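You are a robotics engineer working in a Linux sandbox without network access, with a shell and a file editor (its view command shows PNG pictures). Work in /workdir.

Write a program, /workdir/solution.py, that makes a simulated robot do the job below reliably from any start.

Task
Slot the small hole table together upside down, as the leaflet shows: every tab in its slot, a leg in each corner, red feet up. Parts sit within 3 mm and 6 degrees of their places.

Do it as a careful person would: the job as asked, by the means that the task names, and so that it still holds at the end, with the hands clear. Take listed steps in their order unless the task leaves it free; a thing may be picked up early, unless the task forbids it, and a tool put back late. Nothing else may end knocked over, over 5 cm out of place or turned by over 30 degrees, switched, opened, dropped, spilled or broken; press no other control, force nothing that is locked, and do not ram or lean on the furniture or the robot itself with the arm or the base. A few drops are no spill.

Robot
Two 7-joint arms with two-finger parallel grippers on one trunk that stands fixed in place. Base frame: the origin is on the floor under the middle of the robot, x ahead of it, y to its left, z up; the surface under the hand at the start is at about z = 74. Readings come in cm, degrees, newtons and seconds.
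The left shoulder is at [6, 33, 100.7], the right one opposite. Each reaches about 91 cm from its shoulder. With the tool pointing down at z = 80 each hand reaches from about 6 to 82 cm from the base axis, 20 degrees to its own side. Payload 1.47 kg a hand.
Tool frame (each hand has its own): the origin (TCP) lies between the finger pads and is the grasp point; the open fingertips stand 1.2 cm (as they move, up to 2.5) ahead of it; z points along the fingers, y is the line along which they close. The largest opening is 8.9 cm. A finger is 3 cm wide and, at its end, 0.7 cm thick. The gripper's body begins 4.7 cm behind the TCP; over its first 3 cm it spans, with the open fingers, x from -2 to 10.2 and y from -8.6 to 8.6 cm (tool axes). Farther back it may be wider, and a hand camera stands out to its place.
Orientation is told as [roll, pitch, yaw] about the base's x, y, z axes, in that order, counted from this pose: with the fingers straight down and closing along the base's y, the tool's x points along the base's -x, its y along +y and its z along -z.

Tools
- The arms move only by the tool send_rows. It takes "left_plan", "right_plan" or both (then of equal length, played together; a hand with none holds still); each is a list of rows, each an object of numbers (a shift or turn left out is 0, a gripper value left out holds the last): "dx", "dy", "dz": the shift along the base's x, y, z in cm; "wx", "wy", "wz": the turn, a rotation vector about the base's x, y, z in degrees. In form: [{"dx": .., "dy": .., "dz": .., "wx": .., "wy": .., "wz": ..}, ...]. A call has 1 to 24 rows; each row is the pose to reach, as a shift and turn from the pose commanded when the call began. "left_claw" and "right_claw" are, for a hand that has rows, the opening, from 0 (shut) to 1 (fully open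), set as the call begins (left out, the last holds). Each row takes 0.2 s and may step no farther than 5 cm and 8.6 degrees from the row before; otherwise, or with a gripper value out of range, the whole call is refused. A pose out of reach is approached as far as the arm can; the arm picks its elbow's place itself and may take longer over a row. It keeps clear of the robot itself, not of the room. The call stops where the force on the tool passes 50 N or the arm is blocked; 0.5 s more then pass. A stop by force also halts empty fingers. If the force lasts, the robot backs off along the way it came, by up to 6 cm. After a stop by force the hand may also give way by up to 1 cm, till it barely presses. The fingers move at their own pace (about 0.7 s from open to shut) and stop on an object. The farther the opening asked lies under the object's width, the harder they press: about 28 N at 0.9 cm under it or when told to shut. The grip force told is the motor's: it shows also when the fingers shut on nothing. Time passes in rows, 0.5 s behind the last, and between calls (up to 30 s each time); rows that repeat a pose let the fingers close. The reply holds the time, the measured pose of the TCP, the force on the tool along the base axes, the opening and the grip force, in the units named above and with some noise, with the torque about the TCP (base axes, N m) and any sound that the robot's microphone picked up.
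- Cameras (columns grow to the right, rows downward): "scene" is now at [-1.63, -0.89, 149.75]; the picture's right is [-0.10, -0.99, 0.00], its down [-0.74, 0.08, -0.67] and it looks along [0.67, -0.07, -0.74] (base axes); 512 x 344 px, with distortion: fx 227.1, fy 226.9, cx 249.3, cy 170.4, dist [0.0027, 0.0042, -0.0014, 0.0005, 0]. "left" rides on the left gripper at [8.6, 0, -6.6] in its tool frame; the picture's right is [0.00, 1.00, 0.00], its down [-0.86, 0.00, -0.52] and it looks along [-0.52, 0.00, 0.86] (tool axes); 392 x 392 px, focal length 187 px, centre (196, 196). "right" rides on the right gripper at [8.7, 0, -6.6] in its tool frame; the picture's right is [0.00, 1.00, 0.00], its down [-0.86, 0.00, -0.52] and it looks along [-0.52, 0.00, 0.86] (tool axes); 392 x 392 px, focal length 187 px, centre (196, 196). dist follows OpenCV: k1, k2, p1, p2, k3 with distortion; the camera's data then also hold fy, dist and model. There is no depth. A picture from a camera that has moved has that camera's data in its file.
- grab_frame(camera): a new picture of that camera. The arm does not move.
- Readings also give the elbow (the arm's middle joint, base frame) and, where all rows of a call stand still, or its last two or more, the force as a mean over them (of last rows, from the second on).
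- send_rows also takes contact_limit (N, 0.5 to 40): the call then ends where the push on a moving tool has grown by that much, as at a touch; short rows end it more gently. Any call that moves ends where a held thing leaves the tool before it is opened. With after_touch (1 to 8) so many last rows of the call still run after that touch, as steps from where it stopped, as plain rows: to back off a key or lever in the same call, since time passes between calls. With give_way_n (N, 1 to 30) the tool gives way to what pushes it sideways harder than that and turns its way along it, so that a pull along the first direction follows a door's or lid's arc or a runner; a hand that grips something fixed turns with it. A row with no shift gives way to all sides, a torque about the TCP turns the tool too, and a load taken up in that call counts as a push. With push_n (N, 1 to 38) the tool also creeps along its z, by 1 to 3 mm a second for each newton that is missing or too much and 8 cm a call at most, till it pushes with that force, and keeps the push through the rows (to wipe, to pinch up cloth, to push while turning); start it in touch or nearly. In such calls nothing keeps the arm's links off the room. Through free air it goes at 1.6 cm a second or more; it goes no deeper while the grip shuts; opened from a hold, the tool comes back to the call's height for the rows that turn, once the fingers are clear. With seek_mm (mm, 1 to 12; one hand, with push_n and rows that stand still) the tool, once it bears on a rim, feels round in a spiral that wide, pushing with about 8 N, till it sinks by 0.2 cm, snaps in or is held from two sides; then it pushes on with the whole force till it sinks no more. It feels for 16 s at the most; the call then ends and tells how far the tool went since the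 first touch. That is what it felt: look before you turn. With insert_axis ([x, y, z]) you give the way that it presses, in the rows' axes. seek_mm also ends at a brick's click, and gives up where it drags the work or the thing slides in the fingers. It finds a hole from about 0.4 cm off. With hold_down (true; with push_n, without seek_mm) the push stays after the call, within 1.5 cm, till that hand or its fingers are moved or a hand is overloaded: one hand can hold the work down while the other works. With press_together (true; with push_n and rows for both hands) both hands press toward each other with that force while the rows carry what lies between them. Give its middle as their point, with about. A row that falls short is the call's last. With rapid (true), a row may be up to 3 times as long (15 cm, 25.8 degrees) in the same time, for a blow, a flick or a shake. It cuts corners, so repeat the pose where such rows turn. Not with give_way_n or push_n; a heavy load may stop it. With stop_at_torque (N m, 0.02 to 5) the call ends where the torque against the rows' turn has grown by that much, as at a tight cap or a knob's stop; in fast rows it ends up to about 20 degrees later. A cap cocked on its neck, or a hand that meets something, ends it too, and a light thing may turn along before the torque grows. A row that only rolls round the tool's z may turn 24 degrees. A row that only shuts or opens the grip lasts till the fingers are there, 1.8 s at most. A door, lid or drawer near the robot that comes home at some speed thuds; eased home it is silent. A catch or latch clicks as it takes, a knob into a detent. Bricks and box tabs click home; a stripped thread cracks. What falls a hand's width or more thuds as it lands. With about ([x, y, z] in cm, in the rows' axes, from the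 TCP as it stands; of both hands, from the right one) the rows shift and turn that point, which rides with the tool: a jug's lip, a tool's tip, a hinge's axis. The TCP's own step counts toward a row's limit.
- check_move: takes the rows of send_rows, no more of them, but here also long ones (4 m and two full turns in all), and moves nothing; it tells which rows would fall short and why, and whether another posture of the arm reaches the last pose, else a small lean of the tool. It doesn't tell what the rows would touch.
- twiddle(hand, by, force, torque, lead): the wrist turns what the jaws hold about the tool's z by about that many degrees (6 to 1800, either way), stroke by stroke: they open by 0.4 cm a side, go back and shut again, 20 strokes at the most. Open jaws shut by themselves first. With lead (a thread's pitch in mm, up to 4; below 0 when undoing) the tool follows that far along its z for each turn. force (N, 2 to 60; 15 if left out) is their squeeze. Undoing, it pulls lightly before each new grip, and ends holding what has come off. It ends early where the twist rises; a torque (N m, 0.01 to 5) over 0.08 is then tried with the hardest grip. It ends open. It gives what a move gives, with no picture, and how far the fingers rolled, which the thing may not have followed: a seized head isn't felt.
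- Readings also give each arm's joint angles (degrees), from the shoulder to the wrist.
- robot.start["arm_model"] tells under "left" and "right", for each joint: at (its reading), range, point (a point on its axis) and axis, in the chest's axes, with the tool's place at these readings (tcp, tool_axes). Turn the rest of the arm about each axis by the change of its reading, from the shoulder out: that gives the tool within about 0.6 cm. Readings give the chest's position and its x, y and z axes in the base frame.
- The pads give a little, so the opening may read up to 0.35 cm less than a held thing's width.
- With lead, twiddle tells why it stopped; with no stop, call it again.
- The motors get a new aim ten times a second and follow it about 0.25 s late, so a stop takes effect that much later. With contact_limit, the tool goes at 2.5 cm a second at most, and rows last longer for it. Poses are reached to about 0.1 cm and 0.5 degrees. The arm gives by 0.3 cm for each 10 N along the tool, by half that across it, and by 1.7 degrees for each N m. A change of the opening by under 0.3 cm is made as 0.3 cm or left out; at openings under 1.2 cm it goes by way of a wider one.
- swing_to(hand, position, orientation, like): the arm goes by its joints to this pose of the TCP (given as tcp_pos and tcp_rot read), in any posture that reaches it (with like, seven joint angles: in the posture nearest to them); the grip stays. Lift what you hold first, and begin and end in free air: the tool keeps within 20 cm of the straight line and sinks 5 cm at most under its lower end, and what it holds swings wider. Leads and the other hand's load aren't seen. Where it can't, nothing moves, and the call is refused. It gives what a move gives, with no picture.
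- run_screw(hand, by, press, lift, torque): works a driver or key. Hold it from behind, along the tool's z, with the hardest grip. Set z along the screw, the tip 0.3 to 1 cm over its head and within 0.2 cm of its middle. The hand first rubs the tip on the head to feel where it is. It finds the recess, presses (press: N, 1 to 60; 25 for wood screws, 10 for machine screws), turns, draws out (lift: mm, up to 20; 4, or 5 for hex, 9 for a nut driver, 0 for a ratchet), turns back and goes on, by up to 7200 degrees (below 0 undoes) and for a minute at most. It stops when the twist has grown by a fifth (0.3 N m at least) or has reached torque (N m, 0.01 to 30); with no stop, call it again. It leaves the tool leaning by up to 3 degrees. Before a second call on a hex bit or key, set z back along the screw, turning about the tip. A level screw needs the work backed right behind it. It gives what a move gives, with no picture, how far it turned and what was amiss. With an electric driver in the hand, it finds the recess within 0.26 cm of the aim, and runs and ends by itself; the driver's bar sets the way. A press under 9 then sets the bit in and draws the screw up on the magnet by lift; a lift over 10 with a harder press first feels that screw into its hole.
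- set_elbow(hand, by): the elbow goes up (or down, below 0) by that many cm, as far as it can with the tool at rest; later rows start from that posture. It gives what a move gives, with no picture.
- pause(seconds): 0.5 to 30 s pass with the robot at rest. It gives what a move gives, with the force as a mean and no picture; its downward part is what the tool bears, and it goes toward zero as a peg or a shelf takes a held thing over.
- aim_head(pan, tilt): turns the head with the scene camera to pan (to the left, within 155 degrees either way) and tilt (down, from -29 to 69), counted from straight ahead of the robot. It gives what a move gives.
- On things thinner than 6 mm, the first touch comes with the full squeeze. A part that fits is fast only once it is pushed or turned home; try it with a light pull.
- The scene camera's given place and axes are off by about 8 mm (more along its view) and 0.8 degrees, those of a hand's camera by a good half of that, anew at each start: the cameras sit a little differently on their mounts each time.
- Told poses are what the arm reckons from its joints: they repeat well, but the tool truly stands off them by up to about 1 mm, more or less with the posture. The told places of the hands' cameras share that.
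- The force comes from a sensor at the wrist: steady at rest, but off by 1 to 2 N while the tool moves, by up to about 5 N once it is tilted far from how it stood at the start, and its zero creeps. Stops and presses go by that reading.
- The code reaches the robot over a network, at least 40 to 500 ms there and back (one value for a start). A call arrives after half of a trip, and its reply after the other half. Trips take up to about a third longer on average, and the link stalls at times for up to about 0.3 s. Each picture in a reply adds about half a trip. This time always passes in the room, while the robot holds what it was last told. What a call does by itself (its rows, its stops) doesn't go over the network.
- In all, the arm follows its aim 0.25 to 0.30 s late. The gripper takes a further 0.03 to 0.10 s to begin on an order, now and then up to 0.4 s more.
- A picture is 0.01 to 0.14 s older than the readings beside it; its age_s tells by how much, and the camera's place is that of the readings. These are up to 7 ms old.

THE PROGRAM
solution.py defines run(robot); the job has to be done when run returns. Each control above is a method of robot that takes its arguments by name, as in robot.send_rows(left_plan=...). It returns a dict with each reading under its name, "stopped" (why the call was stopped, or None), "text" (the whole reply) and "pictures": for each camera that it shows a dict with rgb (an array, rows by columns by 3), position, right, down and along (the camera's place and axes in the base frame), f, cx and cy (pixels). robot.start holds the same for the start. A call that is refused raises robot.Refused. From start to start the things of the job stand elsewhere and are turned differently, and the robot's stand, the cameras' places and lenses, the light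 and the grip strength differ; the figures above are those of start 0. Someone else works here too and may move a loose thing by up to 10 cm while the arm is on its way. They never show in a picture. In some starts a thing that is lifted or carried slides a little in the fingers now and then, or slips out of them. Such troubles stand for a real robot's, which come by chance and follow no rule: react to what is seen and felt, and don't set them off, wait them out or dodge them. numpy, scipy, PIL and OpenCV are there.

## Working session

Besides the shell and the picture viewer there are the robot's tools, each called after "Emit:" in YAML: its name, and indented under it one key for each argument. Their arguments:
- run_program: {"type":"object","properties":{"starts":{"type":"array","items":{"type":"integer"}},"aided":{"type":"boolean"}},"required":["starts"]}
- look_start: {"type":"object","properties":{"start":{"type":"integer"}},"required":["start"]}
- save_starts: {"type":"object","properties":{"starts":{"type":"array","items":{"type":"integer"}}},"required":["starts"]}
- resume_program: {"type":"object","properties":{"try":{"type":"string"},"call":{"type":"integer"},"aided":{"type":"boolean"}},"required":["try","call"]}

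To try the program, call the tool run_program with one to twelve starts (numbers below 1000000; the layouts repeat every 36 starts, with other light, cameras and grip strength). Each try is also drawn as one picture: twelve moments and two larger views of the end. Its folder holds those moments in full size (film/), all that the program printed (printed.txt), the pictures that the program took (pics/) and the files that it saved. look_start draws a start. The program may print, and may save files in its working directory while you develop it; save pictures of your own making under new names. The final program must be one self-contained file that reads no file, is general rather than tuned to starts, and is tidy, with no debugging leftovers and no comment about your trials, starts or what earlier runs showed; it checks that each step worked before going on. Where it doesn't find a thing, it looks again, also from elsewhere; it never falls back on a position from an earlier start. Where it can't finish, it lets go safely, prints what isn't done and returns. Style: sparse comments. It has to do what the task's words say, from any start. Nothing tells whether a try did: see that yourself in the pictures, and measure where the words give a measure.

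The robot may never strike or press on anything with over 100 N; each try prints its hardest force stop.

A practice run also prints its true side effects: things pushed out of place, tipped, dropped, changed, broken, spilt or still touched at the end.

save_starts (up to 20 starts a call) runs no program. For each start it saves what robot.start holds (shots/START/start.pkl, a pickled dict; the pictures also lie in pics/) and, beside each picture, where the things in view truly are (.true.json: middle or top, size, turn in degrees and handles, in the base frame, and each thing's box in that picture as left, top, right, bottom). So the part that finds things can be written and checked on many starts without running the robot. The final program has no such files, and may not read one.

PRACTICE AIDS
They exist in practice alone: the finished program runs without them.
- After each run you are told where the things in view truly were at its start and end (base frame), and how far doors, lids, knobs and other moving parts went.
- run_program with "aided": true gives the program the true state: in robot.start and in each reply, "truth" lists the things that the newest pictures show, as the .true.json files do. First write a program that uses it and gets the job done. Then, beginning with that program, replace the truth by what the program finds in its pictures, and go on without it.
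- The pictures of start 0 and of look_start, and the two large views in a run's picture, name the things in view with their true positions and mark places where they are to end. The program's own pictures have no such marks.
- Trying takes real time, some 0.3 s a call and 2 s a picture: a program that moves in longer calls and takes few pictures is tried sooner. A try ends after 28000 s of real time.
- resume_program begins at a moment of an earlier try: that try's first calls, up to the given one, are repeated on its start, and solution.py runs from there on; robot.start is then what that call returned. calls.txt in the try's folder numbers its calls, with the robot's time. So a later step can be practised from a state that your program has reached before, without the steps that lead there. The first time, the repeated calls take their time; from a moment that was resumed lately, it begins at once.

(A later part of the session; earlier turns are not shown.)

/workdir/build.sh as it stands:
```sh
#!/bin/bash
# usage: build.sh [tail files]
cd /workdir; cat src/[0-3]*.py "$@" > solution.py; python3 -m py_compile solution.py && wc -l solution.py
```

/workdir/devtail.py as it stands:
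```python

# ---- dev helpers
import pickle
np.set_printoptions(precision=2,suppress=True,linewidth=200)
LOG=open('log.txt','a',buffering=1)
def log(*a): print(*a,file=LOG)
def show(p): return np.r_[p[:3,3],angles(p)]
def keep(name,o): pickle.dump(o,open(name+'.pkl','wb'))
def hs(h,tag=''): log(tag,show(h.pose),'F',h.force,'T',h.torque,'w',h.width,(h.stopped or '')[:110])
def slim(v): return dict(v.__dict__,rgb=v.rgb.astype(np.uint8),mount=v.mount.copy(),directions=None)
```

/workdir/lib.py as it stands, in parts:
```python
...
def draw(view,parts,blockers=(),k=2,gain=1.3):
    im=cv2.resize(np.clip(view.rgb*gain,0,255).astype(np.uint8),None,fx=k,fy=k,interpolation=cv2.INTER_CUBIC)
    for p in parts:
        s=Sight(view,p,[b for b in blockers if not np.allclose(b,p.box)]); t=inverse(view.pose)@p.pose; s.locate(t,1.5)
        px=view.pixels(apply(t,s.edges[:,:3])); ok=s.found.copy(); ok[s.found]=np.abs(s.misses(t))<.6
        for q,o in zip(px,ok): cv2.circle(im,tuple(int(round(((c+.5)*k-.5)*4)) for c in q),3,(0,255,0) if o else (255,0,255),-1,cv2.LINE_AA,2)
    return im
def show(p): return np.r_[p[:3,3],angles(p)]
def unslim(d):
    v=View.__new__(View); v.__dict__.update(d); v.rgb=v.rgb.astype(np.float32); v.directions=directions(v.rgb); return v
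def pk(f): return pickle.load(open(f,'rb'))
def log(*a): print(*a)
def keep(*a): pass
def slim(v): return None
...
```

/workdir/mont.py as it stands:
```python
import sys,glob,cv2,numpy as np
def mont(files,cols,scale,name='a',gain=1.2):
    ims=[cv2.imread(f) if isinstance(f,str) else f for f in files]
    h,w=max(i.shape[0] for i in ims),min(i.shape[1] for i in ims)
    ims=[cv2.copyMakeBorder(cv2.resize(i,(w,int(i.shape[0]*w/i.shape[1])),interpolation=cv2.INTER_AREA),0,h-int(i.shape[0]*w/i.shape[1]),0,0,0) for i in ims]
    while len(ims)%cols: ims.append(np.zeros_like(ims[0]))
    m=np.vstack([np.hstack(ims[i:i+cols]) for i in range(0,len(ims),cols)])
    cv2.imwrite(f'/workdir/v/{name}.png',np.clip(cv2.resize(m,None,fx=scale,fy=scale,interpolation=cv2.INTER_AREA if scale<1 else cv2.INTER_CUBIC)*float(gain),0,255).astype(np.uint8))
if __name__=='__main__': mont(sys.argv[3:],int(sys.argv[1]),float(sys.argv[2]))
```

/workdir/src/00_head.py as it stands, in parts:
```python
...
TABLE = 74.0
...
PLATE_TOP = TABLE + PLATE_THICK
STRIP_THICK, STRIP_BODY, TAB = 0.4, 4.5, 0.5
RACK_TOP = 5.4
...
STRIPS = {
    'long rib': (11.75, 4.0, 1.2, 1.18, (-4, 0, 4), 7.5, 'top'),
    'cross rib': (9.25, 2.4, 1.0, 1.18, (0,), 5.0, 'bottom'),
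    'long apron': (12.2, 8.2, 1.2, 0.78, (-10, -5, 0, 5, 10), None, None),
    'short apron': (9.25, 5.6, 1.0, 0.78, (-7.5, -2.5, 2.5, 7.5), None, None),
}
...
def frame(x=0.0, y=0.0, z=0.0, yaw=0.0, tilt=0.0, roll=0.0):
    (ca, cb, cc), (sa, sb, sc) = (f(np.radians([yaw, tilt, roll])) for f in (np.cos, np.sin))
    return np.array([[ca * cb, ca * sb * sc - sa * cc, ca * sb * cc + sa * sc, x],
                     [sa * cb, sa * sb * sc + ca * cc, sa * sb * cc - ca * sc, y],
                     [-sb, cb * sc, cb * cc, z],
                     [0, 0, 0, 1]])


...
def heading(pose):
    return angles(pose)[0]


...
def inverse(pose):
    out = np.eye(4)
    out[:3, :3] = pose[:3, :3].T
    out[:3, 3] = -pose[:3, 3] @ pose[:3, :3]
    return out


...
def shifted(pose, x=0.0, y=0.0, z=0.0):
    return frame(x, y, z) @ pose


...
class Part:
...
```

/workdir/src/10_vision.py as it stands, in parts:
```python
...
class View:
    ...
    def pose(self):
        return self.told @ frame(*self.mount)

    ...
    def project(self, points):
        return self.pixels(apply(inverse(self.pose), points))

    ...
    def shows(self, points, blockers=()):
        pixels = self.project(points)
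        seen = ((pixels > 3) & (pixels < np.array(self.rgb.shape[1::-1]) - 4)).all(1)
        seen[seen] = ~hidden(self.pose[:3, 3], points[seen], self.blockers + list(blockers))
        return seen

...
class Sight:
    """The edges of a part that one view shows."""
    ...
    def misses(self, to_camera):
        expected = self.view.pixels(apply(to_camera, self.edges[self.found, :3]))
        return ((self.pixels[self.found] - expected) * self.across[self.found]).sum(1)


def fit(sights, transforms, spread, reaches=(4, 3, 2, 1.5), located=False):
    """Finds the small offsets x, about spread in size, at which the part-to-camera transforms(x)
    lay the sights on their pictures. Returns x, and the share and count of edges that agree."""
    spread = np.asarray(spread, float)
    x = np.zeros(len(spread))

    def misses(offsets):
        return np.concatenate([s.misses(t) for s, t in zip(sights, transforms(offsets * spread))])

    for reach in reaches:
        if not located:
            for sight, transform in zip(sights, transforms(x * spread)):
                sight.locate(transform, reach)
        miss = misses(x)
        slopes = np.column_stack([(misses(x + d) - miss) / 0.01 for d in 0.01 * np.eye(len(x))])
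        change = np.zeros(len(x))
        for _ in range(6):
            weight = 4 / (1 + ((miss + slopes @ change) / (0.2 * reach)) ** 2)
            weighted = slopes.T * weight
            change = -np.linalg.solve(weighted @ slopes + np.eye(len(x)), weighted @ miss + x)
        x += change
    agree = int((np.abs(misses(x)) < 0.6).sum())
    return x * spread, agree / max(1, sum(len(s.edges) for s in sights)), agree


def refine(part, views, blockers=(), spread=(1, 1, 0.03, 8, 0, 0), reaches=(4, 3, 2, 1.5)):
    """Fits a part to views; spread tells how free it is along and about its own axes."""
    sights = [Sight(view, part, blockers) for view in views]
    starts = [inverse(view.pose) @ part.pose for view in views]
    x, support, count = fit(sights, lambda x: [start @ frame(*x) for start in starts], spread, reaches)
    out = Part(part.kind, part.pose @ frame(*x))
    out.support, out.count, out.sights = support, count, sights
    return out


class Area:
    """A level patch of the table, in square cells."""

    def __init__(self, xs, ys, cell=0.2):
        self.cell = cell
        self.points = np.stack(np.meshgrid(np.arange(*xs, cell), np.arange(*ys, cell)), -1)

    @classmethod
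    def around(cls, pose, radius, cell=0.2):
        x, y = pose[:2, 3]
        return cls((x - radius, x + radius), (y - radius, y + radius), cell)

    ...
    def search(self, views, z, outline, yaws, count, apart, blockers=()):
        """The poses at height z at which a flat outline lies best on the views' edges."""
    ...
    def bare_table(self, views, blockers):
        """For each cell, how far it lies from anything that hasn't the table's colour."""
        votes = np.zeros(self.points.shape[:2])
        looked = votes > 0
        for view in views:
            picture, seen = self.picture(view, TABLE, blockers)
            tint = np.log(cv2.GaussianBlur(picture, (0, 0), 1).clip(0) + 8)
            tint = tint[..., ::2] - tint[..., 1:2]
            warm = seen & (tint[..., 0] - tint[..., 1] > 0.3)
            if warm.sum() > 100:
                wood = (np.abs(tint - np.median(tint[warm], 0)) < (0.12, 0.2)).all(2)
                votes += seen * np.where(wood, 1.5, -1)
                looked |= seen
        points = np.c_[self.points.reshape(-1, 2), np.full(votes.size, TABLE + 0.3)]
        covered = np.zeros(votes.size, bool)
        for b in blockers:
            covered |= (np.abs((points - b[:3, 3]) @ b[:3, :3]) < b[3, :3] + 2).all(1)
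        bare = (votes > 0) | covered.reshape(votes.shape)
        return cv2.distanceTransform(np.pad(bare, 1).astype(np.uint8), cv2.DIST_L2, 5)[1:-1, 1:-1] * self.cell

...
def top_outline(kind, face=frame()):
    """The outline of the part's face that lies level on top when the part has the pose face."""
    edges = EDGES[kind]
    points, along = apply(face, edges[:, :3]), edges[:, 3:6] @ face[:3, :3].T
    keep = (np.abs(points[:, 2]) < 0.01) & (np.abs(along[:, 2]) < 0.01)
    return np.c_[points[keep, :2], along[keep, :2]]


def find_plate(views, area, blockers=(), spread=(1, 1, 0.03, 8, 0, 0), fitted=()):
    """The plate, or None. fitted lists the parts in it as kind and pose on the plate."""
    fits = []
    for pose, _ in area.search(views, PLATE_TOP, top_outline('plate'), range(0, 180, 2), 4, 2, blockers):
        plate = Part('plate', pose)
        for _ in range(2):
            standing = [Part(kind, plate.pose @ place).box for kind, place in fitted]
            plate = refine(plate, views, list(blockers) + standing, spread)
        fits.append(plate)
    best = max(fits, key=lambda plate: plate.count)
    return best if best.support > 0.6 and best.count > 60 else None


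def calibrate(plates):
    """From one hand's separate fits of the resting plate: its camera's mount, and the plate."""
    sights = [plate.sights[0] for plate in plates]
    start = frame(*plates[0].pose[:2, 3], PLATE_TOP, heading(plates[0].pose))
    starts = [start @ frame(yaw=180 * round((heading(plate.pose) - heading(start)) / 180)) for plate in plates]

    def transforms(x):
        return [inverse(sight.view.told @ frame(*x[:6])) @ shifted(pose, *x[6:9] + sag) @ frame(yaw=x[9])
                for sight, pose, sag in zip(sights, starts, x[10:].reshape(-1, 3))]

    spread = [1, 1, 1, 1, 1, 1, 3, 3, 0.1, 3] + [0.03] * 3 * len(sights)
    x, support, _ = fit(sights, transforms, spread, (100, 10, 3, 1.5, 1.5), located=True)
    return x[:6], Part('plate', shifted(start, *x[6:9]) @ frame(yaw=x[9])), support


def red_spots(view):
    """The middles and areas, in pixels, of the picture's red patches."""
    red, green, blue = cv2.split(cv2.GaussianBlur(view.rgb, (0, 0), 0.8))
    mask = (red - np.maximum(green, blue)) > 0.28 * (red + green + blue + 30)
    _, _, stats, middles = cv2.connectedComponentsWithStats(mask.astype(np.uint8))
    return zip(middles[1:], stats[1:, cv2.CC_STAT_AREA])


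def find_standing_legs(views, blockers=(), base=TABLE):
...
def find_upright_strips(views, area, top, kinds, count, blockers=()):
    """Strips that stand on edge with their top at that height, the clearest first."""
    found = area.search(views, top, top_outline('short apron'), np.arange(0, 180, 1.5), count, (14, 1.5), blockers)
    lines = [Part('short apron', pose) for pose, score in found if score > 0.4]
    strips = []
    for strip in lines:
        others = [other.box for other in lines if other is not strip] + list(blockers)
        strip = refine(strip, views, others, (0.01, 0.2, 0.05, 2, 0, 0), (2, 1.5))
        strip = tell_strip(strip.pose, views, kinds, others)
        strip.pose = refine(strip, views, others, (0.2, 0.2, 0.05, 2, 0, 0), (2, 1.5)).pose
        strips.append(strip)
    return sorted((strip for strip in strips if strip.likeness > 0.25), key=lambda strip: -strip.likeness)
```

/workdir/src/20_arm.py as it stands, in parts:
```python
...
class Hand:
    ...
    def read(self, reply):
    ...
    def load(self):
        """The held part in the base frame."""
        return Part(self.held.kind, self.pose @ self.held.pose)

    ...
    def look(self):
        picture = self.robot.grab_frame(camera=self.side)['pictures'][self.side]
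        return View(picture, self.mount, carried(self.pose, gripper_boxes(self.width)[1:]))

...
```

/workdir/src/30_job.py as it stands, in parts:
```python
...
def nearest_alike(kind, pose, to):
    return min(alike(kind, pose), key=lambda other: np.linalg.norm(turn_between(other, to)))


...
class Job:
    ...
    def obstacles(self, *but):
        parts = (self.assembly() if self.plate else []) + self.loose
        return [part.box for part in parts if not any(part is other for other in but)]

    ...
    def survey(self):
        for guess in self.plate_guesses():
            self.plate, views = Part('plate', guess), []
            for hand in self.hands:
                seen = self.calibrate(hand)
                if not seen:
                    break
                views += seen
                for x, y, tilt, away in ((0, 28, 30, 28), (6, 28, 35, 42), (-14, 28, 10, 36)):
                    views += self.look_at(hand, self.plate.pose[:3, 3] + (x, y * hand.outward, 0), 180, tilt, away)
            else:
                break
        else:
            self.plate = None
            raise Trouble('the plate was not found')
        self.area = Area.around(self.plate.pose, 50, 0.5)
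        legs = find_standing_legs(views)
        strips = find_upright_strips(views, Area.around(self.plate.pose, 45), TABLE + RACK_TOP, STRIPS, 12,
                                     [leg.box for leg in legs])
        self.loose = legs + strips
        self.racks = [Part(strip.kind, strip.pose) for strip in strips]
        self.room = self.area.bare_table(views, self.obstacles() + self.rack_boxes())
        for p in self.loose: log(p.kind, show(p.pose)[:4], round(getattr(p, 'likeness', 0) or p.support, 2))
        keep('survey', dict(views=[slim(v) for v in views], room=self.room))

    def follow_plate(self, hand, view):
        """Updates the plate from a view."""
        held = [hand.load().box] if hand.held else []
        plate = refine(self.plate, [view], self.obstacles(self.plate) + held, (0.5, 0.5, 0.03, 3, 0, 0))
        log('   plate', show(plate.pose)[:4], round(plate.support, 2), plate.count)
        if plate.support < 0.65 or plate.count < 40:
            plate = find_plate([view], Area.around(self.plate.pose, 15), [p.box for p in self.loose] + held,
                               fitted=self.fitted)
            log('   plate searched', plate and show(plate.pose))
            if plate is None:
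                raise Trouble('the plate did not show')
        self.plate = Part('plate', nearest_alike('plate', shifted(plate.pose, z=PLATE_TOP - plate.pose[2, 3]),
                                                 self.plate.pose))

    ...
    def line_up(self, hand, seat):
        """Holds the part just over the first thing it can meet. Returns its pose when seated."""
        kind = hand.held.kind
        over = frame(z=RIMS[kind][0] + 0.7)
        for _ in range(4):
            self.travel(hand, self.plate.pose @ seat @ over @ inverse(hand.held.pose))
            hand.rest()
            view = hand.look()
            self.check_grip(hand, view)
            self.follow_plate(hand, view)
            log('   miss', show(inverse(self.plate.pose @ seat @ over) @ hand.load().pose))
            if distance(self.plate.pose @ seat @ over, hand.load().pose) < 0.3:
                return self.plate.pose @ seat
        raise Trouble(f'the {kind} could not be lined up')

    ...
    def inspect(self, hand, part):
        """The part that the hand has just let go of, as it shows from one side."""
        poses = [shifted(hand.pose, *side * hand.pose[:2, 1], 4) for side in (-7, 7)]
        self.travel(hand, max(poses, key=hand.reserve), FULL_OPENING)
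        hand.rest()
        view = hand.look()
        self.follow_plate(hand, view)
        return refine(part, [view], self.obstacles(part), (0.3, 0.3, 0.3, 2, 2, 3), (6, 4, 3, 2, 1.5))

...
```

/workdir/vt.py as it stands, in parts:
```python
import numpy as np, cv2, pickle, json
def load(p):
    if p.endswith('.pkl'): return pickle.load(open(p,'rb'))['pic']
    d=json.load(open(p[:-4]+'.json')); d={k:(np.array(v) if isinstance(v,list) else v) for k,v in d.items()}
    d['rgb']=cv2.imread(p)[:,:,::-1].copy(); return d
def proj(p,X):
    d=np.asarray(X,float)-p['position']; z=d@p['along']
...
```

View /workdir/runs/018_start2/film.png

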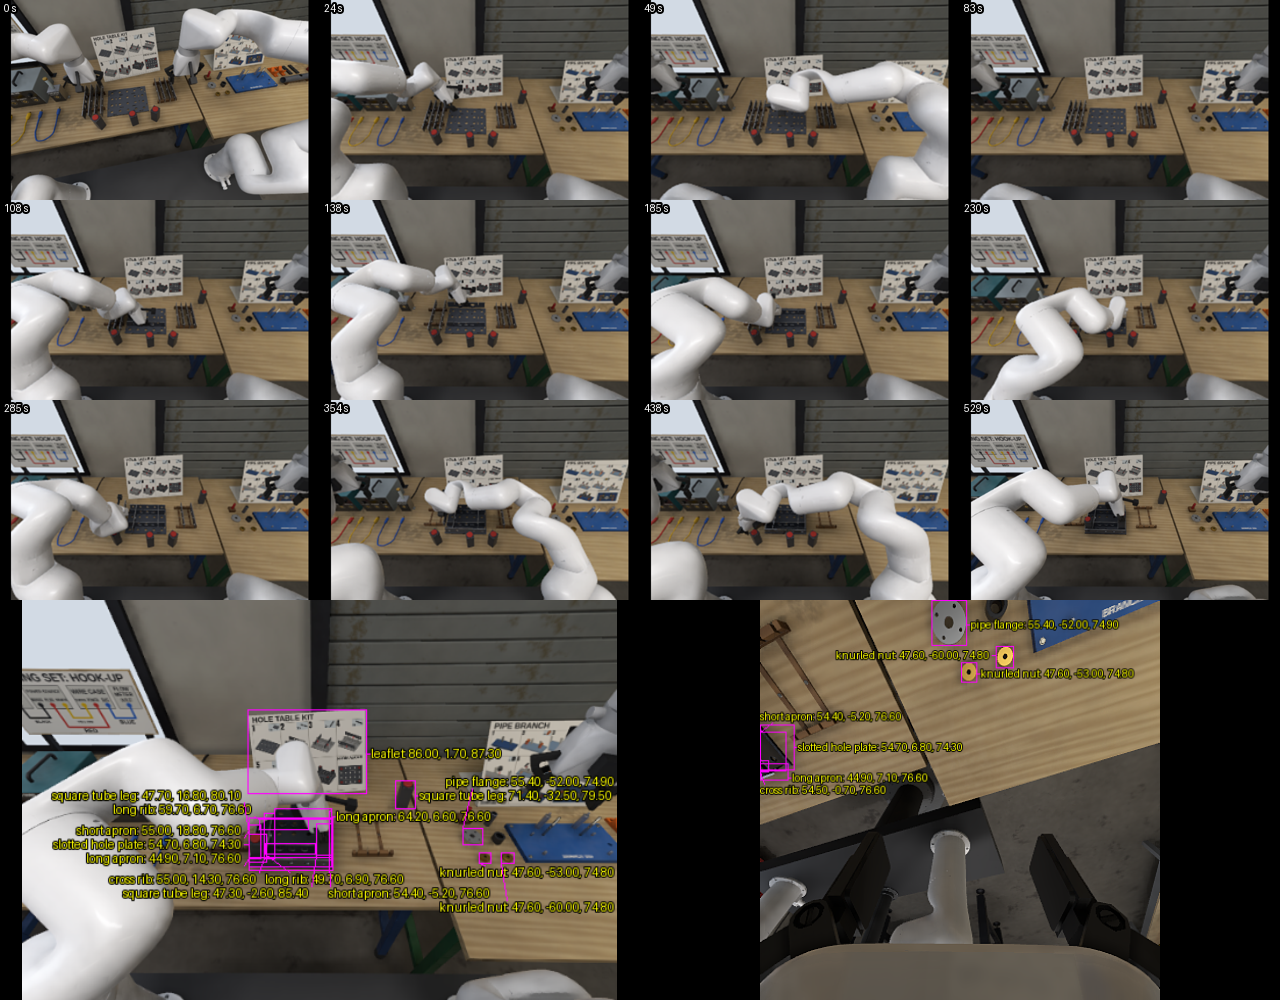

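```bash
cd /workdir && head -15 runs/018_start2/log.txt | cut -c1-120; cat > t8.py <<'E'
from lib import *
d=pk('runs/018_start2/survey.pkl'); V=[unslim(v) for v in d['views']]
leg=Part('leg',frame(71.5,-32.5,85,-6))
ims=[]
for i,v in enumerate(V):
    if v.shows(leg.pose[None,:3,3])[0]:
        r=refine(leg,[v],(),(.5,.5,.05,10,0,0)); print(i,show(r.pose)[:4],round(r.support,2),r.count,[(m.round(),a) for m,a in red_spots(v) if np.linalg.norm(m-v.project(leg.pose[:3,3]))<15])
        ims.append(draw(v,[r],k=1))
room=cv2.resize(cv2.cvtColor((np.clip(d['room']/8,0,1)*255).astype(np.uint8).T[::-1,::-1],cv2.COLOR_GRAY2RGB),(392,392))
f=sorted(glob.glob('runs/018_start2/pics/*left.png'))[-1]
ims=ims[:4]+[room,cv2.imread(f)[...,::-1]]
from mont import mont
mont([i[...,::-1] for i in ims],3,1,gain=1.1)
E
python3 t8.py
```

```text
mount [ 0.07 -0.6   0.21 -0.21  0.14 -0.07] [54.87  6.81 74.6  88.53 -0.    0.  ] 0.9488069414316703 6
mount [ 0.03  0.32 -0.48 -0.45 -0.11  0.34] [54.81  6.74 74.68 88.48 -0.    0.  ] 0.9250544662309368 6
leg [39.52 23.09 84.88 50.14] 0.75
leg [38.09  3.86 84.87 13.7 ] 0.82
leg [38.41 -8.73 84.89 48.2 ] 0.77
leg [ 71.32 -32.58  85.    -6.11] 0.85
short apron [ 88.91 -19.67  79.36   3.95] 0.64
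cross rib [ 57.05 -20.23  79.41  -0.09] 0.54
short apron [ 57.05 -23.67  79.38  -0.09] 0.53
long rib [57.14 32.63 79.39 -0.08] 0.53
long rib [57.12 25.84 79.35 -0.03] 0.48
cross rib [ 57.07 -13.44  79.37  -0.09] 0.44
long apron [57.13 29.24 79.37 -0.03] 0.39
long apron [57.12 22.43 79.35 -0.04] 0.38
short apron [ 57.05 -16.85  79.39  -0.02] 0.38
16 [ 71.4  -32.6   85.    -6.44] 0.72 52 [(array([260., 107.]), np.int32(254))]
```

View /workdir/v/a.png

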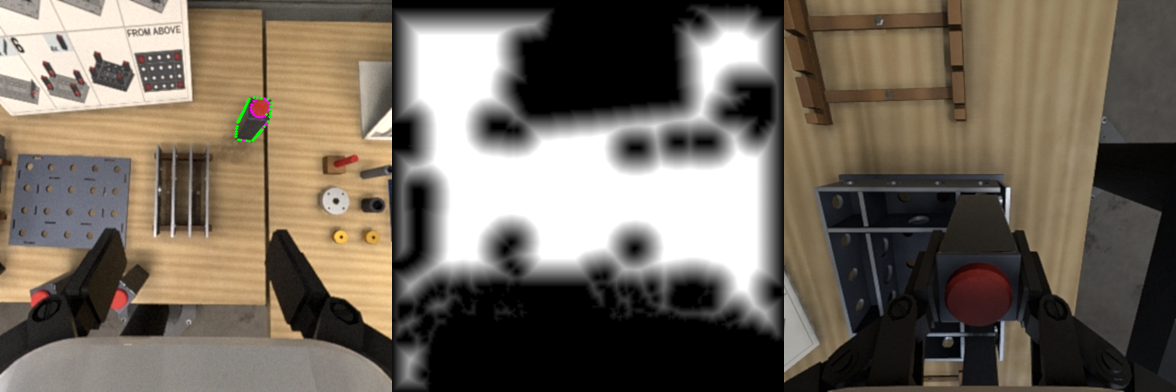

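```bash
cd /workdir && cat > t8.py <<'E'
from lib import *
d=pk('runs/018_start2/survey.pkl'); V=[unslim(v) for v in d['views']]
legs=find_standing_legs(V)
S=find_upright_strips(V,Area.around(frame(54.8,6.8),45),TABLE+RACK_TOP,STRIPS,12,[l.box for l in legs])
for s in S:
    o=[q.box for q in S+legs if q is not s]
    r=refine(s,V,o,(.2,.2,.05,2,0,0),(2,1.5))
    print(s.kind,show(s.pose)[:4],round(s.likeness,2),round(r.support,2),r.count,[len(x.edges) for x in r.sights])
ims=[draw(v,[S[0]],k=1) for v in V if len(Sight(v,S[0]).edges)>20]
from mont import mont
mont([i[...,::-1] for i in ims[:3]],3,1,gain=1.0)
E
python3 t8.py
```

```text
cross rib [ 57.06 -20.23  79.41  -0.09] 0.54 0.79 575 [24, 0, 0, 35, 0, 0, 0, 0, 0, 25, 0, 12, 7, 119, 134, 125, 129, 118]
short apron [ 57.05 -23.67  79.38  -0.09] 0.53 0.72 556 [0, 0, 0, 34, 0, 0, 0, 0, 0, 0, 0, 16, 0, 138, 146, 153, 151, 133]
long rib [57.14 32.63 79.39 -0.08] 0.52 0.79 885 [32, 34, 33, 6, 167, 168, 184, 184, 149, 115, 0, 0, 46, 0, 0, 0, 0, 0]
long rib [57.12 25.84 79.35 -0.02] 0.48 0.81 1510 [164, 117, 73, 93, 171, 181, 177, 171, 150, 166, 128, 107, 82, 79, 0, 0, 0, 0]
cross rib [ 57.07 -13.44  79.37  -0.09] 0.45 0.74 1022 [124, 89, 77, 76, 68, 0, 0, 0, 0, 127, 56, 76, 69, 118, 135, 135, 119, 110]
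long apron [57.12 22.43 79.35 -0.04] 0.38 0.79 1872 [190, 148, 165, 125, 186, 194, 177, 187, 155, 187, 187, 143, 152, 175, 0, 0, 10, 0]
short apron [ 57.05 -16.85  79.39  -0.02] 0.38 0.7 796 [114, 0, 23, 53, 9, 0, 0, 0, 0, 114, 0, 38, 48, 146, 148, 153, 150, 136]
long apron [57.13 29.24 79.37 -0.04] 0.36 0.76 1238 [148, 126, 57, 52, 181, 194, 194, 194, 155, 150, 22, 36, 76, 37, 0, 0, 0, 0]
short apron [ 88.61 -19.69  79.39   4.01] 0.35 0.66 126 [8, 0, 0, 0, 0, 0, 0, 0, 0, 18, 0, 0, 0, 0, 3, 3, 158, 0]
```

View /workdir/v/a.png

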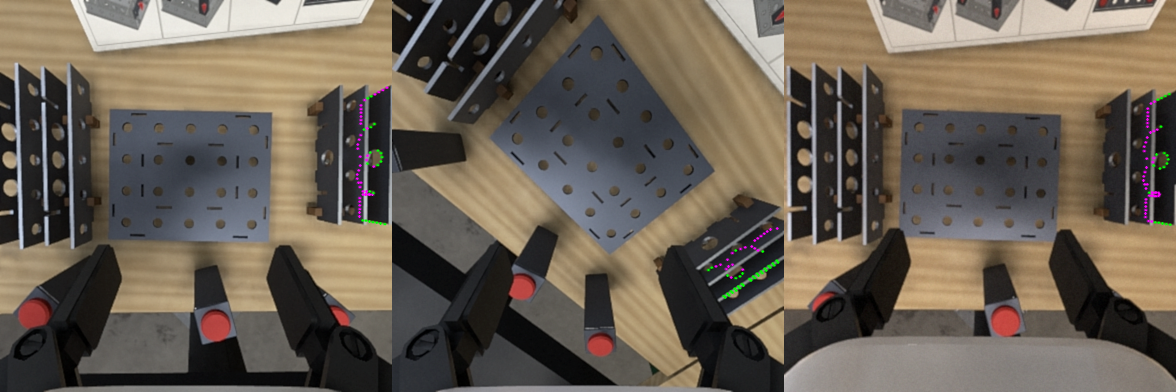

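```bash
cd /workdir && python3 - <<'E'
s=open('src/10_vision.py').read()
s=s.replace('''    agree = int((np.abs(misses(x)) < 0.6).sum())
    return x * spread, agree / max(1, sum(len(s.edges) for s in sights)), agree
''','''    for sight, transform in zip(sights, transforms(x * spread)):
        sight.count = int((np.abs(sight.misses(transform)) < 0.6).sum())
    count = sum(sight.count for sight in sights)
    return x * spread, count / max(1, sum(len(sight.edges) for sight in sights)), count
''')
a=s.index("def refine("); b=s.index("class Area:")
s=s[:a]+'''def refine(part, views, blockers=(), spread=(1, 1, 0.03, 8, 0, 0), reaches=(4, 3, 2, 1.5), fitted=()):
    """Fits a part to views; spread tells how free it is along and about its own axes.
    fitted lists the parts that ride on it, as kind and pose."""
    places = [frame()] + [place for _, place in fitted]
    group = [part] + [Part(kind, part.pose @ place) for kind, place in fitted]
    boxes = [member.box for member in group]
    sights = [Sight(view, member, list(blockers) + boxes[:i] + boxes[i + 1:])
              for view in views for i, member in enumerate(group)]
    starts = [inverse(view.pose) @ part.pose for view in views]

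    def transforms(x):
        offset = frame(*x)
        return [start @ offset @ place for start in starts for place in places]

    x, support, count = fit(sights, transforms, spread, reaches)
    out = Part(part.kind, part.pose @ frame(*x))
    out.support, out.count, out.sights = support, count, sights
    return out


'''+s[b:]
a=s.index("def find_plate("); b=s.index("def calibrate(")
s=s[:a]+'''def find_plate(views, area, blockers=(), spread=(1, 1, 0.03, 8, 0, 0), fitted=(), yaws=range(0, 180, 2)):
    """The plate, with the parts fitted in it, or None."""
    guesses = [pose for pose, _ in area.search(views, PLATE_TOP, top_outline('plate'), yaws, 4, 2, blockers)]
    tops = [top_outline(kind, shifted(place, z=-STRIP_BODY)) for kind, place in fitted if kind != 'leg']
    if len(tops) > 2:
        found = area.search(views, PLATE_TOP + STRIP_BODY, np.vstack(tops), yaws, 4, 2, blockers)
        guesses += [shifted(pose, z=-STRIP_BODY) for pose, _ in found]
    fits = [Part('plate', pose) for pose in guesses]
    for _ in range(2):
        fits = [refine(plate, views, blockers, spread, fitted=fitted) for plate in fits]
    best = max(fits, key=lambda plate: plate.count)
    return best if best.support > 0.6 and best.count > 60 else None


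'''+s[b:]
s=s.replace('''        strip.pose = refine(strip, views, others, (0.2, 0.2, 0.05, 2, 0, 0), (2, 1.5)).pose
        strips.append(strip)
    return sorted((strip for strip in strips if strip.likeness > 0.25), key=lambda strip: -strip.likeness)''',
'''        seen = refine(strip, views, others, (0.2, 0.2, 0.05, 2, 0, 0), (2, 1.5))
        if strip.likeness > 0.25 and sum(sight.count > 40 for sight in seen.sights) > 1:
            strips.append(seen)
    return strips''').replace("with their top at that height, the clearest first.","with their top at that height.")
s=s.replace('''            tint = np.log(cv2.GaussianBlur(picture, (0, 0), 1).clip(0) + 8)
            tint = tint[..., ::2] - tint[..., 1:2]
''','''            shade = np.log(cv2.GaussianBlur(picture, (0, 0), 0.7).clip(0) + 8)
            tint = shade - shade[..., 1:2] * (1, 0, 1)
''').replace("warm = seen & (tint[..., 0] - tint[..., 1] > 0.3)","warm = seen & (tint[..., 0] - tint[..., 2] > 0.3)").replace("< (0.12, 0.2)).all(2)","< (0.12, 0.6, 0.2)).all(2)")
open('src/10_vision.py','w').write(s)
s=open('src/30_job.py').read()
s=s.replace('''        held = [hand.load().box] if hand.held else []
        plate = refine(self.plate, [view], self.obstacles(self.plate) + held, (0.5, 0.5, 0.03, 3, 0, 0))
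''','''        blockers = [part.box for part in self.loose + ([hand.load()] if hand.held else [])]
        plate = refine(self.plate, [view], blockers, (0.5, 0.5, 0.03, 3, 0, 0), fitted=self.fitted)
''').replace('''            plate = find_plate([view], Area.around(self.plate.pose, 15), [p.box for p in self.loose] + held,
                               fitted=self.fitted)
''','''            plate = find_plate([view], Area.around(self.plate.pose, 28), blockers, fitted=self.fitted,
                               yaws=heading(self.plate.pose) + np.arange(-60, 61, 2))
''').replace('''Part('plate', nearest_alike('plate', shifted(plate.pose, z=PLATE_TOP - plate.pose[2, 3]),
                                                 self.plate.pose))''',"Part('plate', shifted(plate.pose, z=PLATE_TOP - plate.pose[2, 3]))")
s=s.replace("round(getattr(p, 'likeness', 0) or p.support, 2)","round(p.support, 2)")
s=s.replace("        return refine(part, [view], self.obstacles(part), (0.3, 0.3, 0.3, 2, 2, 3), (6, 4, 3, 2, 1.5))",
"        spread = (0.3, 0.3, 0.3, 2, 0.7, 0.7) if part.kind == 'leg' else (0.3, 0.3, 0.3, 2, 2, 3)\n        return refine(part, [view], self.obstacles(part), spread, (6, 4, 3, 2, 1.5))")
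s=s.replace("        view = hand.look()\n        self.follow_plate(hand, view)\n        spread","        view = hand.look()\n        self.follow_plate(hand, view)\n        spread")
s=s.replace("        log('   plate', show(plate.pose)[:4], round(plate.support, 2), plate.count)\n","        log('   plate', show(plate.pose)[:4], round(plate.support, 2), plate.count)\n        stash(self, hand, view)\n")
open('src/30_job.py','w').write(s)
open('devtail.py','a').write('''STASH=[0]
def stash(job,hand,view):
    STASH[0]+=1
    keep('look%03d'%STASH[0],dict(view=slim(view),plate=job.plate.pose,fitted=list(job.fitted),loose=[(p.kind,p.pose) for p in job.loose],held=hand.held and (hand.held.kind,hand.held.pose),hand=hand.pose))
''')
E
echo "def stash(*a): pass" >> lib.py; ./build.sh devtail.py
```

```text
1227 solution.py
```

Emit:
run_program:
  starts: [0,15,41,2]

```text
start 0: the program ran to its end; ended at 382 s after 178 calls; force stops 0; side effects: none; picture: runs/019_start0/film.png
truly, at the start (base frame, cm): slotted hole plate middle [75.1, -0.9, 74.3], turned -93.0 degrees; long rib middle [72.0, 27.6, 76.9], turned 0.0 degrees; long apron middle [72.0, 24.2, 76.9], turned 0.0 degrees; long rib middle [72.0, 20.8, 76.9], turned 0.0 degrees; long apron middle [72.0, 17.4, 76.9], turned 0.0 degrees; cross rib middle [72.0, -18.4, 76.9], turned 0.0 degrees; short apron middle [72.0, -21.8, 76.9], turned 0.0 degrees; cross rib middle [72.0, -25.2, 76.9], turned 0.0 degrees; short apron middle [72.0, -28.6, 76.9], turned 0.0 degrees; square tube leg middle [58.9, -9.7, 79.5], turned -29.0 degrees; square tube leg middle [74.3, -34.4, 79.5], turned -100.0 degrees; square tube leg middle [55.0, -3.3, 79.5], turned 96.0 degrees; square tube leg middle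 [51.7, -15.0, 79.5], turned 135.0 degrees; blue hose middle [58.5, 49.6, 74.5]; yellow plug middle [69.4, 61.3, 75.0], turned -90.0 degrees; blue plug middle [69.7, 54.7, 74.8], turned -90.0 degrees
truly, at the end (base frame, cm): slotted hole plate middle [74.9, -0.9, 74.3], turned -93.0 degrees; long rib middle [72.0, 27.6, 76.9], turned 0.0 degrees; long apron middle [72.0, 24.2, 76.9], turned 0.0 degrees; long rib middle [69.9, -0.7, 76.6], turned -94.0 degrees; long apron middle [72.0, 17.4, 76.9], turned 0.0 degrees; cross rib middle [72.0, -18.4, 76.9], turned 0.0 degrees; short apron middle [72.0, -21.8, 76.9], turned 0.0 degrees; cross rib middle [72.0, -25.2, 76.9], turned 0.0 degrees; short apron middle [72.0, -28.6, 76.9], turned 0.0 degrees; square tube leg middle [53.2, -26.9, 79.5], turned -90.0 degrees; square tube leg middle [74.3, -34.4, 79.5], turned -100.0 degrees; square tube leg middle [51.1, 21.1, 79.5], turned 90.0 degrees; square tube leg middle [59.2, -38.9, 79.5], turned 135.0 degrees; leaflet middle [100.4, 6.6, 87.3], turned -92.0 degrees
Not done: there was no place to set a long rib down

start 15: the program ran to its end; ended at 251 s after 157 calls; force stops 0; side effects: ht cross1 is still touched; picture: runs/019_start15/film.png
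truly, at the start (base frame, cm): slotted hole plate middle [58.8, 16.7, 74.3], turned -94.0 degrees; long rib middle [57.0, 42.6, 76.9], turned 0.0 degrees; long apron middle [57.0, 39.2, 76.9], turned 0.0 degrees; long rib middle [57.0, 35.8, 76.9], turned 0.0 degrees; long apron middle [57.0, 32.4, 76.9], turned 0.0 degrees; cross rib middle [57.0, -3.4, 76.9], turned 0.0 degrees; short apron middle [57.0, -6.8, 76.9], turned 0.0 degrees; cross rib middle [57.0, -10.2, 76.9], turned 0.0 degrees; short apron middle [57.0, -13.6, 76.9], turned 0.0 degrees; square tube leg middle [41.6, 6.6, 79.5], turned -33.0 degrees; square tube leg middle [39.6, -5.0, 79.5], turned -32.0 degrees; square tube leg middle [39.4, 29.8, 79.5], turned 174.0 degrees; square tube leg middle [43.2, 15.4, 79.5], turned -37.0 degrees; blue plug middle [54.7, 59.3, 74.8], turned -90.0 degrees; blue hose middle [43.5, 64.5, 74.5]
truly, at the end (base frame, cm): slotted hole plate middle [58.8, 16.6, 74.3], turned -93.0 degrees; long rib middle [63.8, 16.3, 76.6], turned -93.0 degrees; long apron middle [57.0, 39.2, 76.9], turned 0.0 degrees; long rib middle [53.8, 16.9, 76.6], turned -93.0 degrees; long apron middle [57.0, 32.4, 76.9], turned 0.0 degrees; cross rib middle [59.3, 24.1, 76.6], turned -4.0 degrees; short apron middle [57.0, -6.8, 76.9], turned 0.0 degrees; cross rib middle [58.4, 9.1, 76.6], turned -3.0 degrees; short apron middle [57.0, -13.6, 76.9], turned 0.0 degrees; square tube leg middle [41.6, 6.6, 79.5], turned -33.0 degrees; square tube leg middle [39.6, -5.0, 79.5], turned -32.0 degrees; square tube leg middle [39.4, 29.8, 79.5], turned 174.0 degrees; square tube leg middle [43.2, 15.4, 79.5], turned -37.0 degrees; leaflet middle [86.3, 16.8, 87.3], turned -97.0 degrees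; knurled nut middle [47.6, -50.0, 74.8], turned -90.0 degrees; knurled nut middle [47.6, -43.0, 74.8], turned -90.0 degrees
Not done: the cross rib did not go into its seat

start 41: the program ran to its end; ended at 149 s after 101 calls; force stops 0; side effects: none; picture: runs/019_start41/film.png
truly, at the start (base frame, cm): slotted hole plate middle [58.2, 4.4, 74.3], turned -100.0 degrees; long rib middle [62.0, 32.6, 76.9], turned 0.0 degrees; long apron middle [62.0, 29.2, 76.9], turned 0.0 degrees; long rib middle [62.0, 25.8, 76.9], turned 0.0 degrees; long apron middle [62.0, 22.4, 76.9], turned 0.0 degrees; cross rib middle [62.0, -13.4, 76.9], turned 0.0 degrees; short apron middle [62.0, -16.8, 76.9], turned 0.0 degrees; cross rib middle [62.0, -20.2, 76.9], turned 0.0 degrees; short apron middle [62.0, -23.6, 76.9], turned 0.0 degrees; square tube leg middle [54.4, -29.9, 79.5], turned 66.0 degrees; square tube leg middle [64.3, -29.0, 79.5], turned 61.0 degrees; square tube leg middle [44.1, 26.4, 79.5], turned 51.0 degrees; square tube leg middle [48.9, -14.5, 79.5], turned -178.0 degrees
truly, at the end (base frame, cm): slotted hole plate middle [58.2, 4.4, 74.3], turned -100.0 degrees; long rib middle [53.3, 5.3, 76.6], turned -101.0 degrees; long apron middle [62.0, 29.2, 76.9], turned 0.0 degrees; long rib middle [63.1, 3.5, 76.6], turned -101.0 degrees; long apron middle [62.0, 22.4, 76.9], turned 0.0 degrees; cross rib middle [61.9, -13.5, 76.9], turned 0.0 degrees; short apron middle [62.0, -16.8, 76.9], turned 0.0 degrees; cross rib middle [62.0, -20.2, 76.9], turned 0.0 degrees; short apron middle [62.0, -23.6, 76.9], turned 0.0 degrees; square tube leg middle [54.4, -29.9, 79.5], turned 66.0 degrees; square tube leg middle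 [64.3, -29.0, 79.5], turned 61.0 degrees; square tube leg middle [48.9, -14.5, 79.5], turned -178.0 degrees; leaflet middle [89.7, 10.0, 87.3], turned -93.0 degrees; pipe flange middle [60.4, -52.0, 74.9], turned -90.0 degrees; knurled nut middle [52.6, -53.0, 74.8], turned -90.0 degrees; stop peg middle [68.6, -52.5, 77.5], turned -90.0 degrees
Not done: the cross rib slipped out of the fingers

start 2: the program ran to its end; ended at 542 s after 360 calls; force stops 0; side effects: none; picture: runs/019_start2/film.png
truly, at the start (base frame, cm): slotted hole plate middle [54.7, 6.8, 74.3], turned -91.0 degrees; long rib middle [57.0, 32.6, 76.9], turned 0.0 degrees; long apron middle [57.0, 29.2, 76.9], turned 0.0 degrees; long rib middle [57.0, 25.8, 76.9], turned 0.0 degrees; long apron middle [57.0, 22.4, 76.9], turned 0.0 degrees; cross rib middle [57.0, -13.4, 76.9], turned 0.0 degrees; short apron middle [57.0, -16.8, 76.9], turned 0.0 degrees; cross rib middle [57.0, -20.2, 76.9], turned 0.0 degrees; short apron middle [57.0, -23.6, 76.9], turned 0.0 degrees; square tube leg middle [71.4, -32.5, 79.5], turned -6.0 degrees; square tube leg middle [38.3, -8.7, 79.5], turned 50.0 degrees; square tube leg middle [39.4, 23.1, 79.5], turned -42.0 degrees; square tube leg middle [38.0, 3.9, 79.5], turned -76.0 degrees; blue plug middle [54.7, 49.3, 74.8], turned -90.0 degrees; blue hose middle [43.5, 54.5, 74.5]; knurled nut middle [47.6, -53.0, 74.8], turned -90.0 degrees
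truly, at the end (base frame, cm): slotted hole plate middle [54.7, 6.8, 74.3], turned -91.0 degrees; long rib middle [59.7, 6.7, 76.6], turned -92.0 degrees; long apron middle [45.2, 7.1, 76.6], turned -92.0 degrees; long rib middle [49.7, 7.0, 76.6], turned -91.0 degrees; long apron middle [64.3, 6.6, 76.6], turned -92.0 degrees; cross rib middle [54.5, -0.7, 76.6], turned -2.0 degrees; short apron middle [55.1, 18.8, 76.6], turned -2.0 degrees; cross rib middle [54.9, 14.3, 76.6], turned -2.0 degrees; short apron middle [54.4, -5.2, 76.6], turned -2.0 degrees; square tube leg middle [61.7, -3.1, 80.1], turned -2.0 degrees; square tube leg middle [47.2, -2.7, 80.1], turned 88.0 degrees; square tube leg middle [47.7, 16.8, 80.1], turned -92.0 degrees; square tube leg middle [62.2, 16.4, 80.1], turned -92.0 degrees; blue hose middle [43.5, 54.5, 74.5]; knurled nut middle [47.6, -53.0, 74.8], turned -90.0 degrees; knurled nut middle [47.6, -60.0, 74.8], turned -90.0 degrees
```

```bash
cd /workdir; echo; grep -E "drag|press|park|down|^   plate" runs/019_start0/log.txt | cut -c1-150 | head -32; echo; tac runs/019_start15/log.txt | sed '/^take/q' | tac | cut -c1-140 | head -28; echo; tail -9 runs/019_start41/log.txt | cut -c1-200; tail -4 runs/019_start41/calls.txt | cut -c1-200
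```

```text
park at [ 53.06 -26.85  85.    90.  ]
   down [ 53.09 -26.9   83.61  90.    15.     0.  ] F [-0.1  0.2 -2.4] T [-0.01  0.01 -0.01] w 4.0 stopped in row 8 (right hand): the force on the too
park at [51.06 21.15 85.   90.  ]
   down [51.12 21.21 83.59 90.1  15.5   0.5 ] F [ 0.2  0.  -2.6] T [ 0.01  0.03 -0.02] w 4.0 stopped in row 8 (left hand): the force on the tool chang
park at [ 59.06 -38.85  85.   135.  ]
   down [ 59.11 -38.81  83.62 134.9   14.8    0.  ] F [-0.3 -0.2 -2.2] T [ 0.04 -0.01 -0.01] w 4.0 stopped in row 8 (right hand): the force on the too
drag to [59.06 -0.85 74.63 86.8 ]
   plate [75.07 -0.86 74.65 86.79] 0.99 395
   down [  71.9    -0.38   77.1  -153.1    14.9     0.  ] F [-0.6 -0.3  0.8] T [ 0.02 -0.02 -0.01] w 5.36 stopped in row 9 (right hand): the force on 
   pressed [  71.97   -0.33   77.11 -153.1    15.2     0.  ] F [-5.8 -3.  14. ] T [-0.08  0.23  0.01] w 5.48 
   dragged [  56.32   -0.36   76.53 -153.2    15.7     0.1 ] F [3.9 0.5 6.4] T [ 0.05 -0.03 -0.01] w 5.4 
   plate [58.9  -1.07 74.64 86.87] 0.04 15
   plate searched [75.04 -0.9  74.61 86.8  -0.    0.  ]
drag to [59.04 -0.9  74.6  86.8 ]
   plate [75.03 -0.84 74.63 86.78] 0.98 389
   down [  71.91   -0.51   77.13 -153.1    14.9     0.  ] F [-0.3 -0.1  0.6] T [ 0.   -0.01 -0.01] w 5.36 stopped in row 8 (right hand): the force on 
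   pressed [  71.93   -0.45   77.12 -153.1    15.2     0.1 ] F [-6.  -2.9 14.3] T [-0.15  0.24 -0.02] w 5.48 
   dragged [  56.24   -0.39   76.52 -153.2    15.6     0.1 ] F [3.2 0.5 6.5] T [-0.01 -0.07 -0.05] w 5.4 
   plate [58.89 -1.14 74.63 87.  ] 0.04 15
   plate searched [75.   -0.89 74.61 86.76 -0.    0.  ]
drag to [59.   -0.89 74.6  86.76]
   plate [75.03 -0.87 74.63 86.75] 0.99 395
   down [  71.94   -0.44   77.13 -153.2    15.1     0.  ] F [-0.5 -0.2  0.7] T [ 0.01 -0.04 -0.01] w 5.36 stopped in row 8 (right hand): the force on 
   pressed [  71.95   -0.42   77.1  -153.2    15.4     0.  ] F [-5.6 -2.6 14.1] T [-0.13  0.21 -0.02] w 5.48 
   dragged [  56.25   -0.49   76.54 -153.2    15.8     0.2 ] F [3.7 0.9 6.4] T [ 0.01 -0.04 -0.02] w 5.4 
   plate [58.71 -0.95 74.61 86.47] 0.04 15
   plate searched [74.88 -0.92 74.62 86.7  -0.    0.  ]
drag to [56.88  0.58 74.6  86.7 ]
   plate [74.87 -0.88 74.63 86.7 ] 0.99 386
   down [  71.64   -0.22   77.13 -153.2    14.9     0.1 ] F [-0.4 -0.2  0.7] T [ 0.02 -0.04 -0.02] w 5.36 stopped in row 8 (right hand): the force on 
   pressed [  71.76   -0.12   77.1  -153.3    15.1     0.1 ] F [-6.8 -3.  14.5] T [-0.16  0.32 -0.03] w 5.52 
   dragged [  54.11    1.36   76.54 -153.5    15.9     0.1 ] F [3.9 0.4 6.3] T [-0.01 -0.03 -0.02] w 5.4 

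take cross rib left [  56.99  -10.15   79.6  -179.87] grasp [ 0. 25.] merit 0.0
   seen [ 0.01  0.19 -0.01 -0.21] 0.84 112 F [ 0.7 -0.3  0. ]
   seen [ 0.03  0.01 -0.    0.13] 0.84 96 F [ 0.4 -0.1  0.1]
   gripped [ 56.97 -10.3   78.93 179.9   25.3    0.  ] F [0.1 0.2 0.6] T [ 0.05  0.19 -0.04] w 0.39 
   grip [ 0.21  0.03 -0.01 -0.08 -0.05  0.  ] 0.83 53
   plate [58.72 16.51 74.66 86.25] 0.9 398
   miss [ 0.21 -0.06  0.   -0.03  0.05  0.  ]
      [-0.    0.03  5.2   0.01  0.05 -0.09] F [ 0.14 -0.59  0.3 ] T [-0.07 -0.07 -0.01] aim 5.2 
      [ 0.03  0.02  4.76 -0.09 -0.05 -0.09] F [ 0.36 -0.98 -0.3 ] T [-0.08 -0.08 -0.04] aim 4.8 
      [-0.04 -0.01  4.27 -0.03  0.05  0.  ] F [ 0.13 -0.39 -0.1 ] T [-0.04 -0.04  0.  ] aim 4.25 
      [-0.09  0.    2.81 -0.03 -0.25  0.  ] F [ 1.07 -1.03  5.3 ] T [-0.09  0.02 -0.07] aim 2.55 
      [ 0.04  0.01  2.59 -0.03 -0.25  0.  ] F [ 0.61 -0.06  0.3 ] T [-0.04 -0.08  0.01] aim 2.55 
      [ 0.06  0.02  1.94 -0.03 -0.25  0.  ] F [ 0.62 -0.26 -0.2 ] T [-0.04 -0.09  0.  ] aim 2.0 
      [ 0.1   0.01  1.06 -0.03 -0.35  0.  ] F [ 5.63 -1.74  5.2 ] T [-0.07 -0.17 -0.03] aim 0.8 
      [ 0.1   0.01  1.04 -0.07 -0.05  0.09] F [ 3.29 -1.29  4.8 ] T [-0.04 -0.07 -0.03] aim 0.8 
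      [ 0.1   0.    1.06 -0.03 -0.45  0.  ] F [ 7.74 -1.9   6.7 ] T [-0.07 -0.21  0.  ] aim 0.8 
      [ 0.1  -0.    1.07  0.27 -0.45  0.  ] F [ 5.52 -1.64  5.8 ] T [-0.06 -0.17 -0.08] aim 0.8 
      [ 0.09 -0.01  1.04 -0.53  0.05  0.  ] F [ 6.04 -2.01  6.2 ] T [-0.08 -0.12  0.13] aim 0.8 
      [ 0.16 -0.05  0.76 -0.19 -0.15 -0.09] F [ 0.35 -0.78 -0.5 ] T [-0.04 -0.04  0.  ] aim 0.8 
      [ 0.16 -0.03  0.57 -0.23 -0.05  0.  ] F [ 3.84 -2.05  6.6 ] T [-0.07  0.14  0.05] aim 0.25 
      [ 0.12 -0.02  0.57 -0.19 -0.35 -0.09] F [10.31 -2.93 10.1 ] T [-0.11 -0.45  0.02] aim 0.25 
      [ 0.13 -0.02  0.57 -0.19 -0.45 -0.09] F [ 8.66 -2.24  6.1 ] T [-0.09 -0.18  0.05] aim 0.47 
      [ 0.12 -0.05  0.57  0.35 -0.35 -0.18] F [ 1.08 -1.23  1.5 ] T [-0.06  0.01 -0.06] aim 0.47 
      [ 0.12 -0.04  0.57  0.21 -0.35 -0.09] F [ 2.31 -1.65  5.6 ] T [-0.07 -0.07 -0.01] aim 0.28 
      [ 0.13 -0.05  0.57 -0.55 -0.55 -0.18] F [ 7.21 -2.94  8.1 ] T [-0.11 -0.33  0.05] aim 0.28 
      [ 0.12 -0.05  0.56 -0.59 -0.35 -0.09] F [ 2.19 -1.26  5.9 ] T [-0.06 -0.1   0.07] aim 0.28 
      [ 0.12 -0.04  0.56  0.15 -0.45 -0.18] F [ 6.56 -2.18  7.9 ] T [-0.08 -0.15 -0.09] aim 0.28 
      [ 0.17 -0.01  0.58 -0.02 -0.05  0.18] F [-0.87 -0.56  5.6 ] T [-0.13 -0.06 -0.02] aim 0.28 

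   plate [58.2   4.47 74.59 79.52] 0.9 451
   FITTED long rib [ 0.    0.03  0.03 -0.19  0.17  0.12] 0.83 136
take cross rib left [ 61.97 -13.39  79.38 179.86] grasp [ 0. 25.] merit 0.0
   seen [ 0.   -0.05  0.    0.15] 0.91 71 F [-0.4 -0.2 -0.4]
   seen [-0.05  0.02  0.   -0.02] 0.69 41 F [-0.6  0.1 -0.4]
   gripped [  61.91  -13.38   78.78 -179.9    24.7    -0.2 ] F [-0.5  0.3 -0.2] T [ 0.   -0.07 -0.01] w 0.4 
GAVE UP the cross rib slipped out of the fingers
 [  61.97  -13.41   85.36 -179.9    24.7    -0.2 ] F [-0.3 -0.1  0. ] T [ 0.   -0.05 -0.01] w 0.0 stopped in row 3 (left hand): the held thing left the tool; the commanded pose is now the measured one
 [ 38.   -48.06 112.01 159.9    0.    -0.1 ] F [0.2 0.2 0.1] T [-0.05  0.02 -0.01] w 8.89 
98 144.9 s grab_frame
99 146.0 s send_rows
100 147.7 s send_rows
101 149.0 s send_rows
```

```bash
cd /workdir && for d in runs/0{01,02,03,04,05,06,07,08,09,10,11,12}_*; do grep -l -i "slot" $d/solution.py 2>/dev/null; done | tail -4; f=$(grep -l "7.3" runs/00*/solution.py runs/010*/solution.py | tail -1); echo $f; sed -n '/^def run/,$p' $f | head -50; head -30 $(dirname $f)/printed.txt | cut -c1-170
```

```text
dirname: missing operand
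Try 'dirname --help' for more information.
head: cannot open '/printed.txt' for reading: No such file or directory
```

```bash
cd /workdir && ls runs | tr '\n' ' '; grep -l "5\.52" runs/*/printed.txt runs/*/log.txt 2>/dev/null; d=$(dirname $(grep -l "5\.52" runs/00*/printed.txt | tail -1)); sed -n '/^def run/,$p' $d/solution.py | head -40; head -24 $d/printed.txt | cut -c1-170
```

```text
003_start1 004_start11 005_start15 006_start18 007_start18 008_start18 009_start14 010_start14 011_start14 012_start15 012_start18 012_start2 012_start27 012_start30 012_start39 012_start41 012_start42 012_start43 012_start48 012_start49 012_start51 013_start0 013_start33 014_start2 014_start27 015_start2 016_start2 017_start2 018_start2 019_start0 019_start15 019_start2 019_start41 runs/011_start14/printed.txt
runs/019_start0/log.txt
runs/019_start15/log.txtdirname: missing operand
Try 'dirname --help' for more information.
sed: can't read /solution.py: No such file or directory
head: cannot open '/printed.txt' for reading: No such file or directory
```

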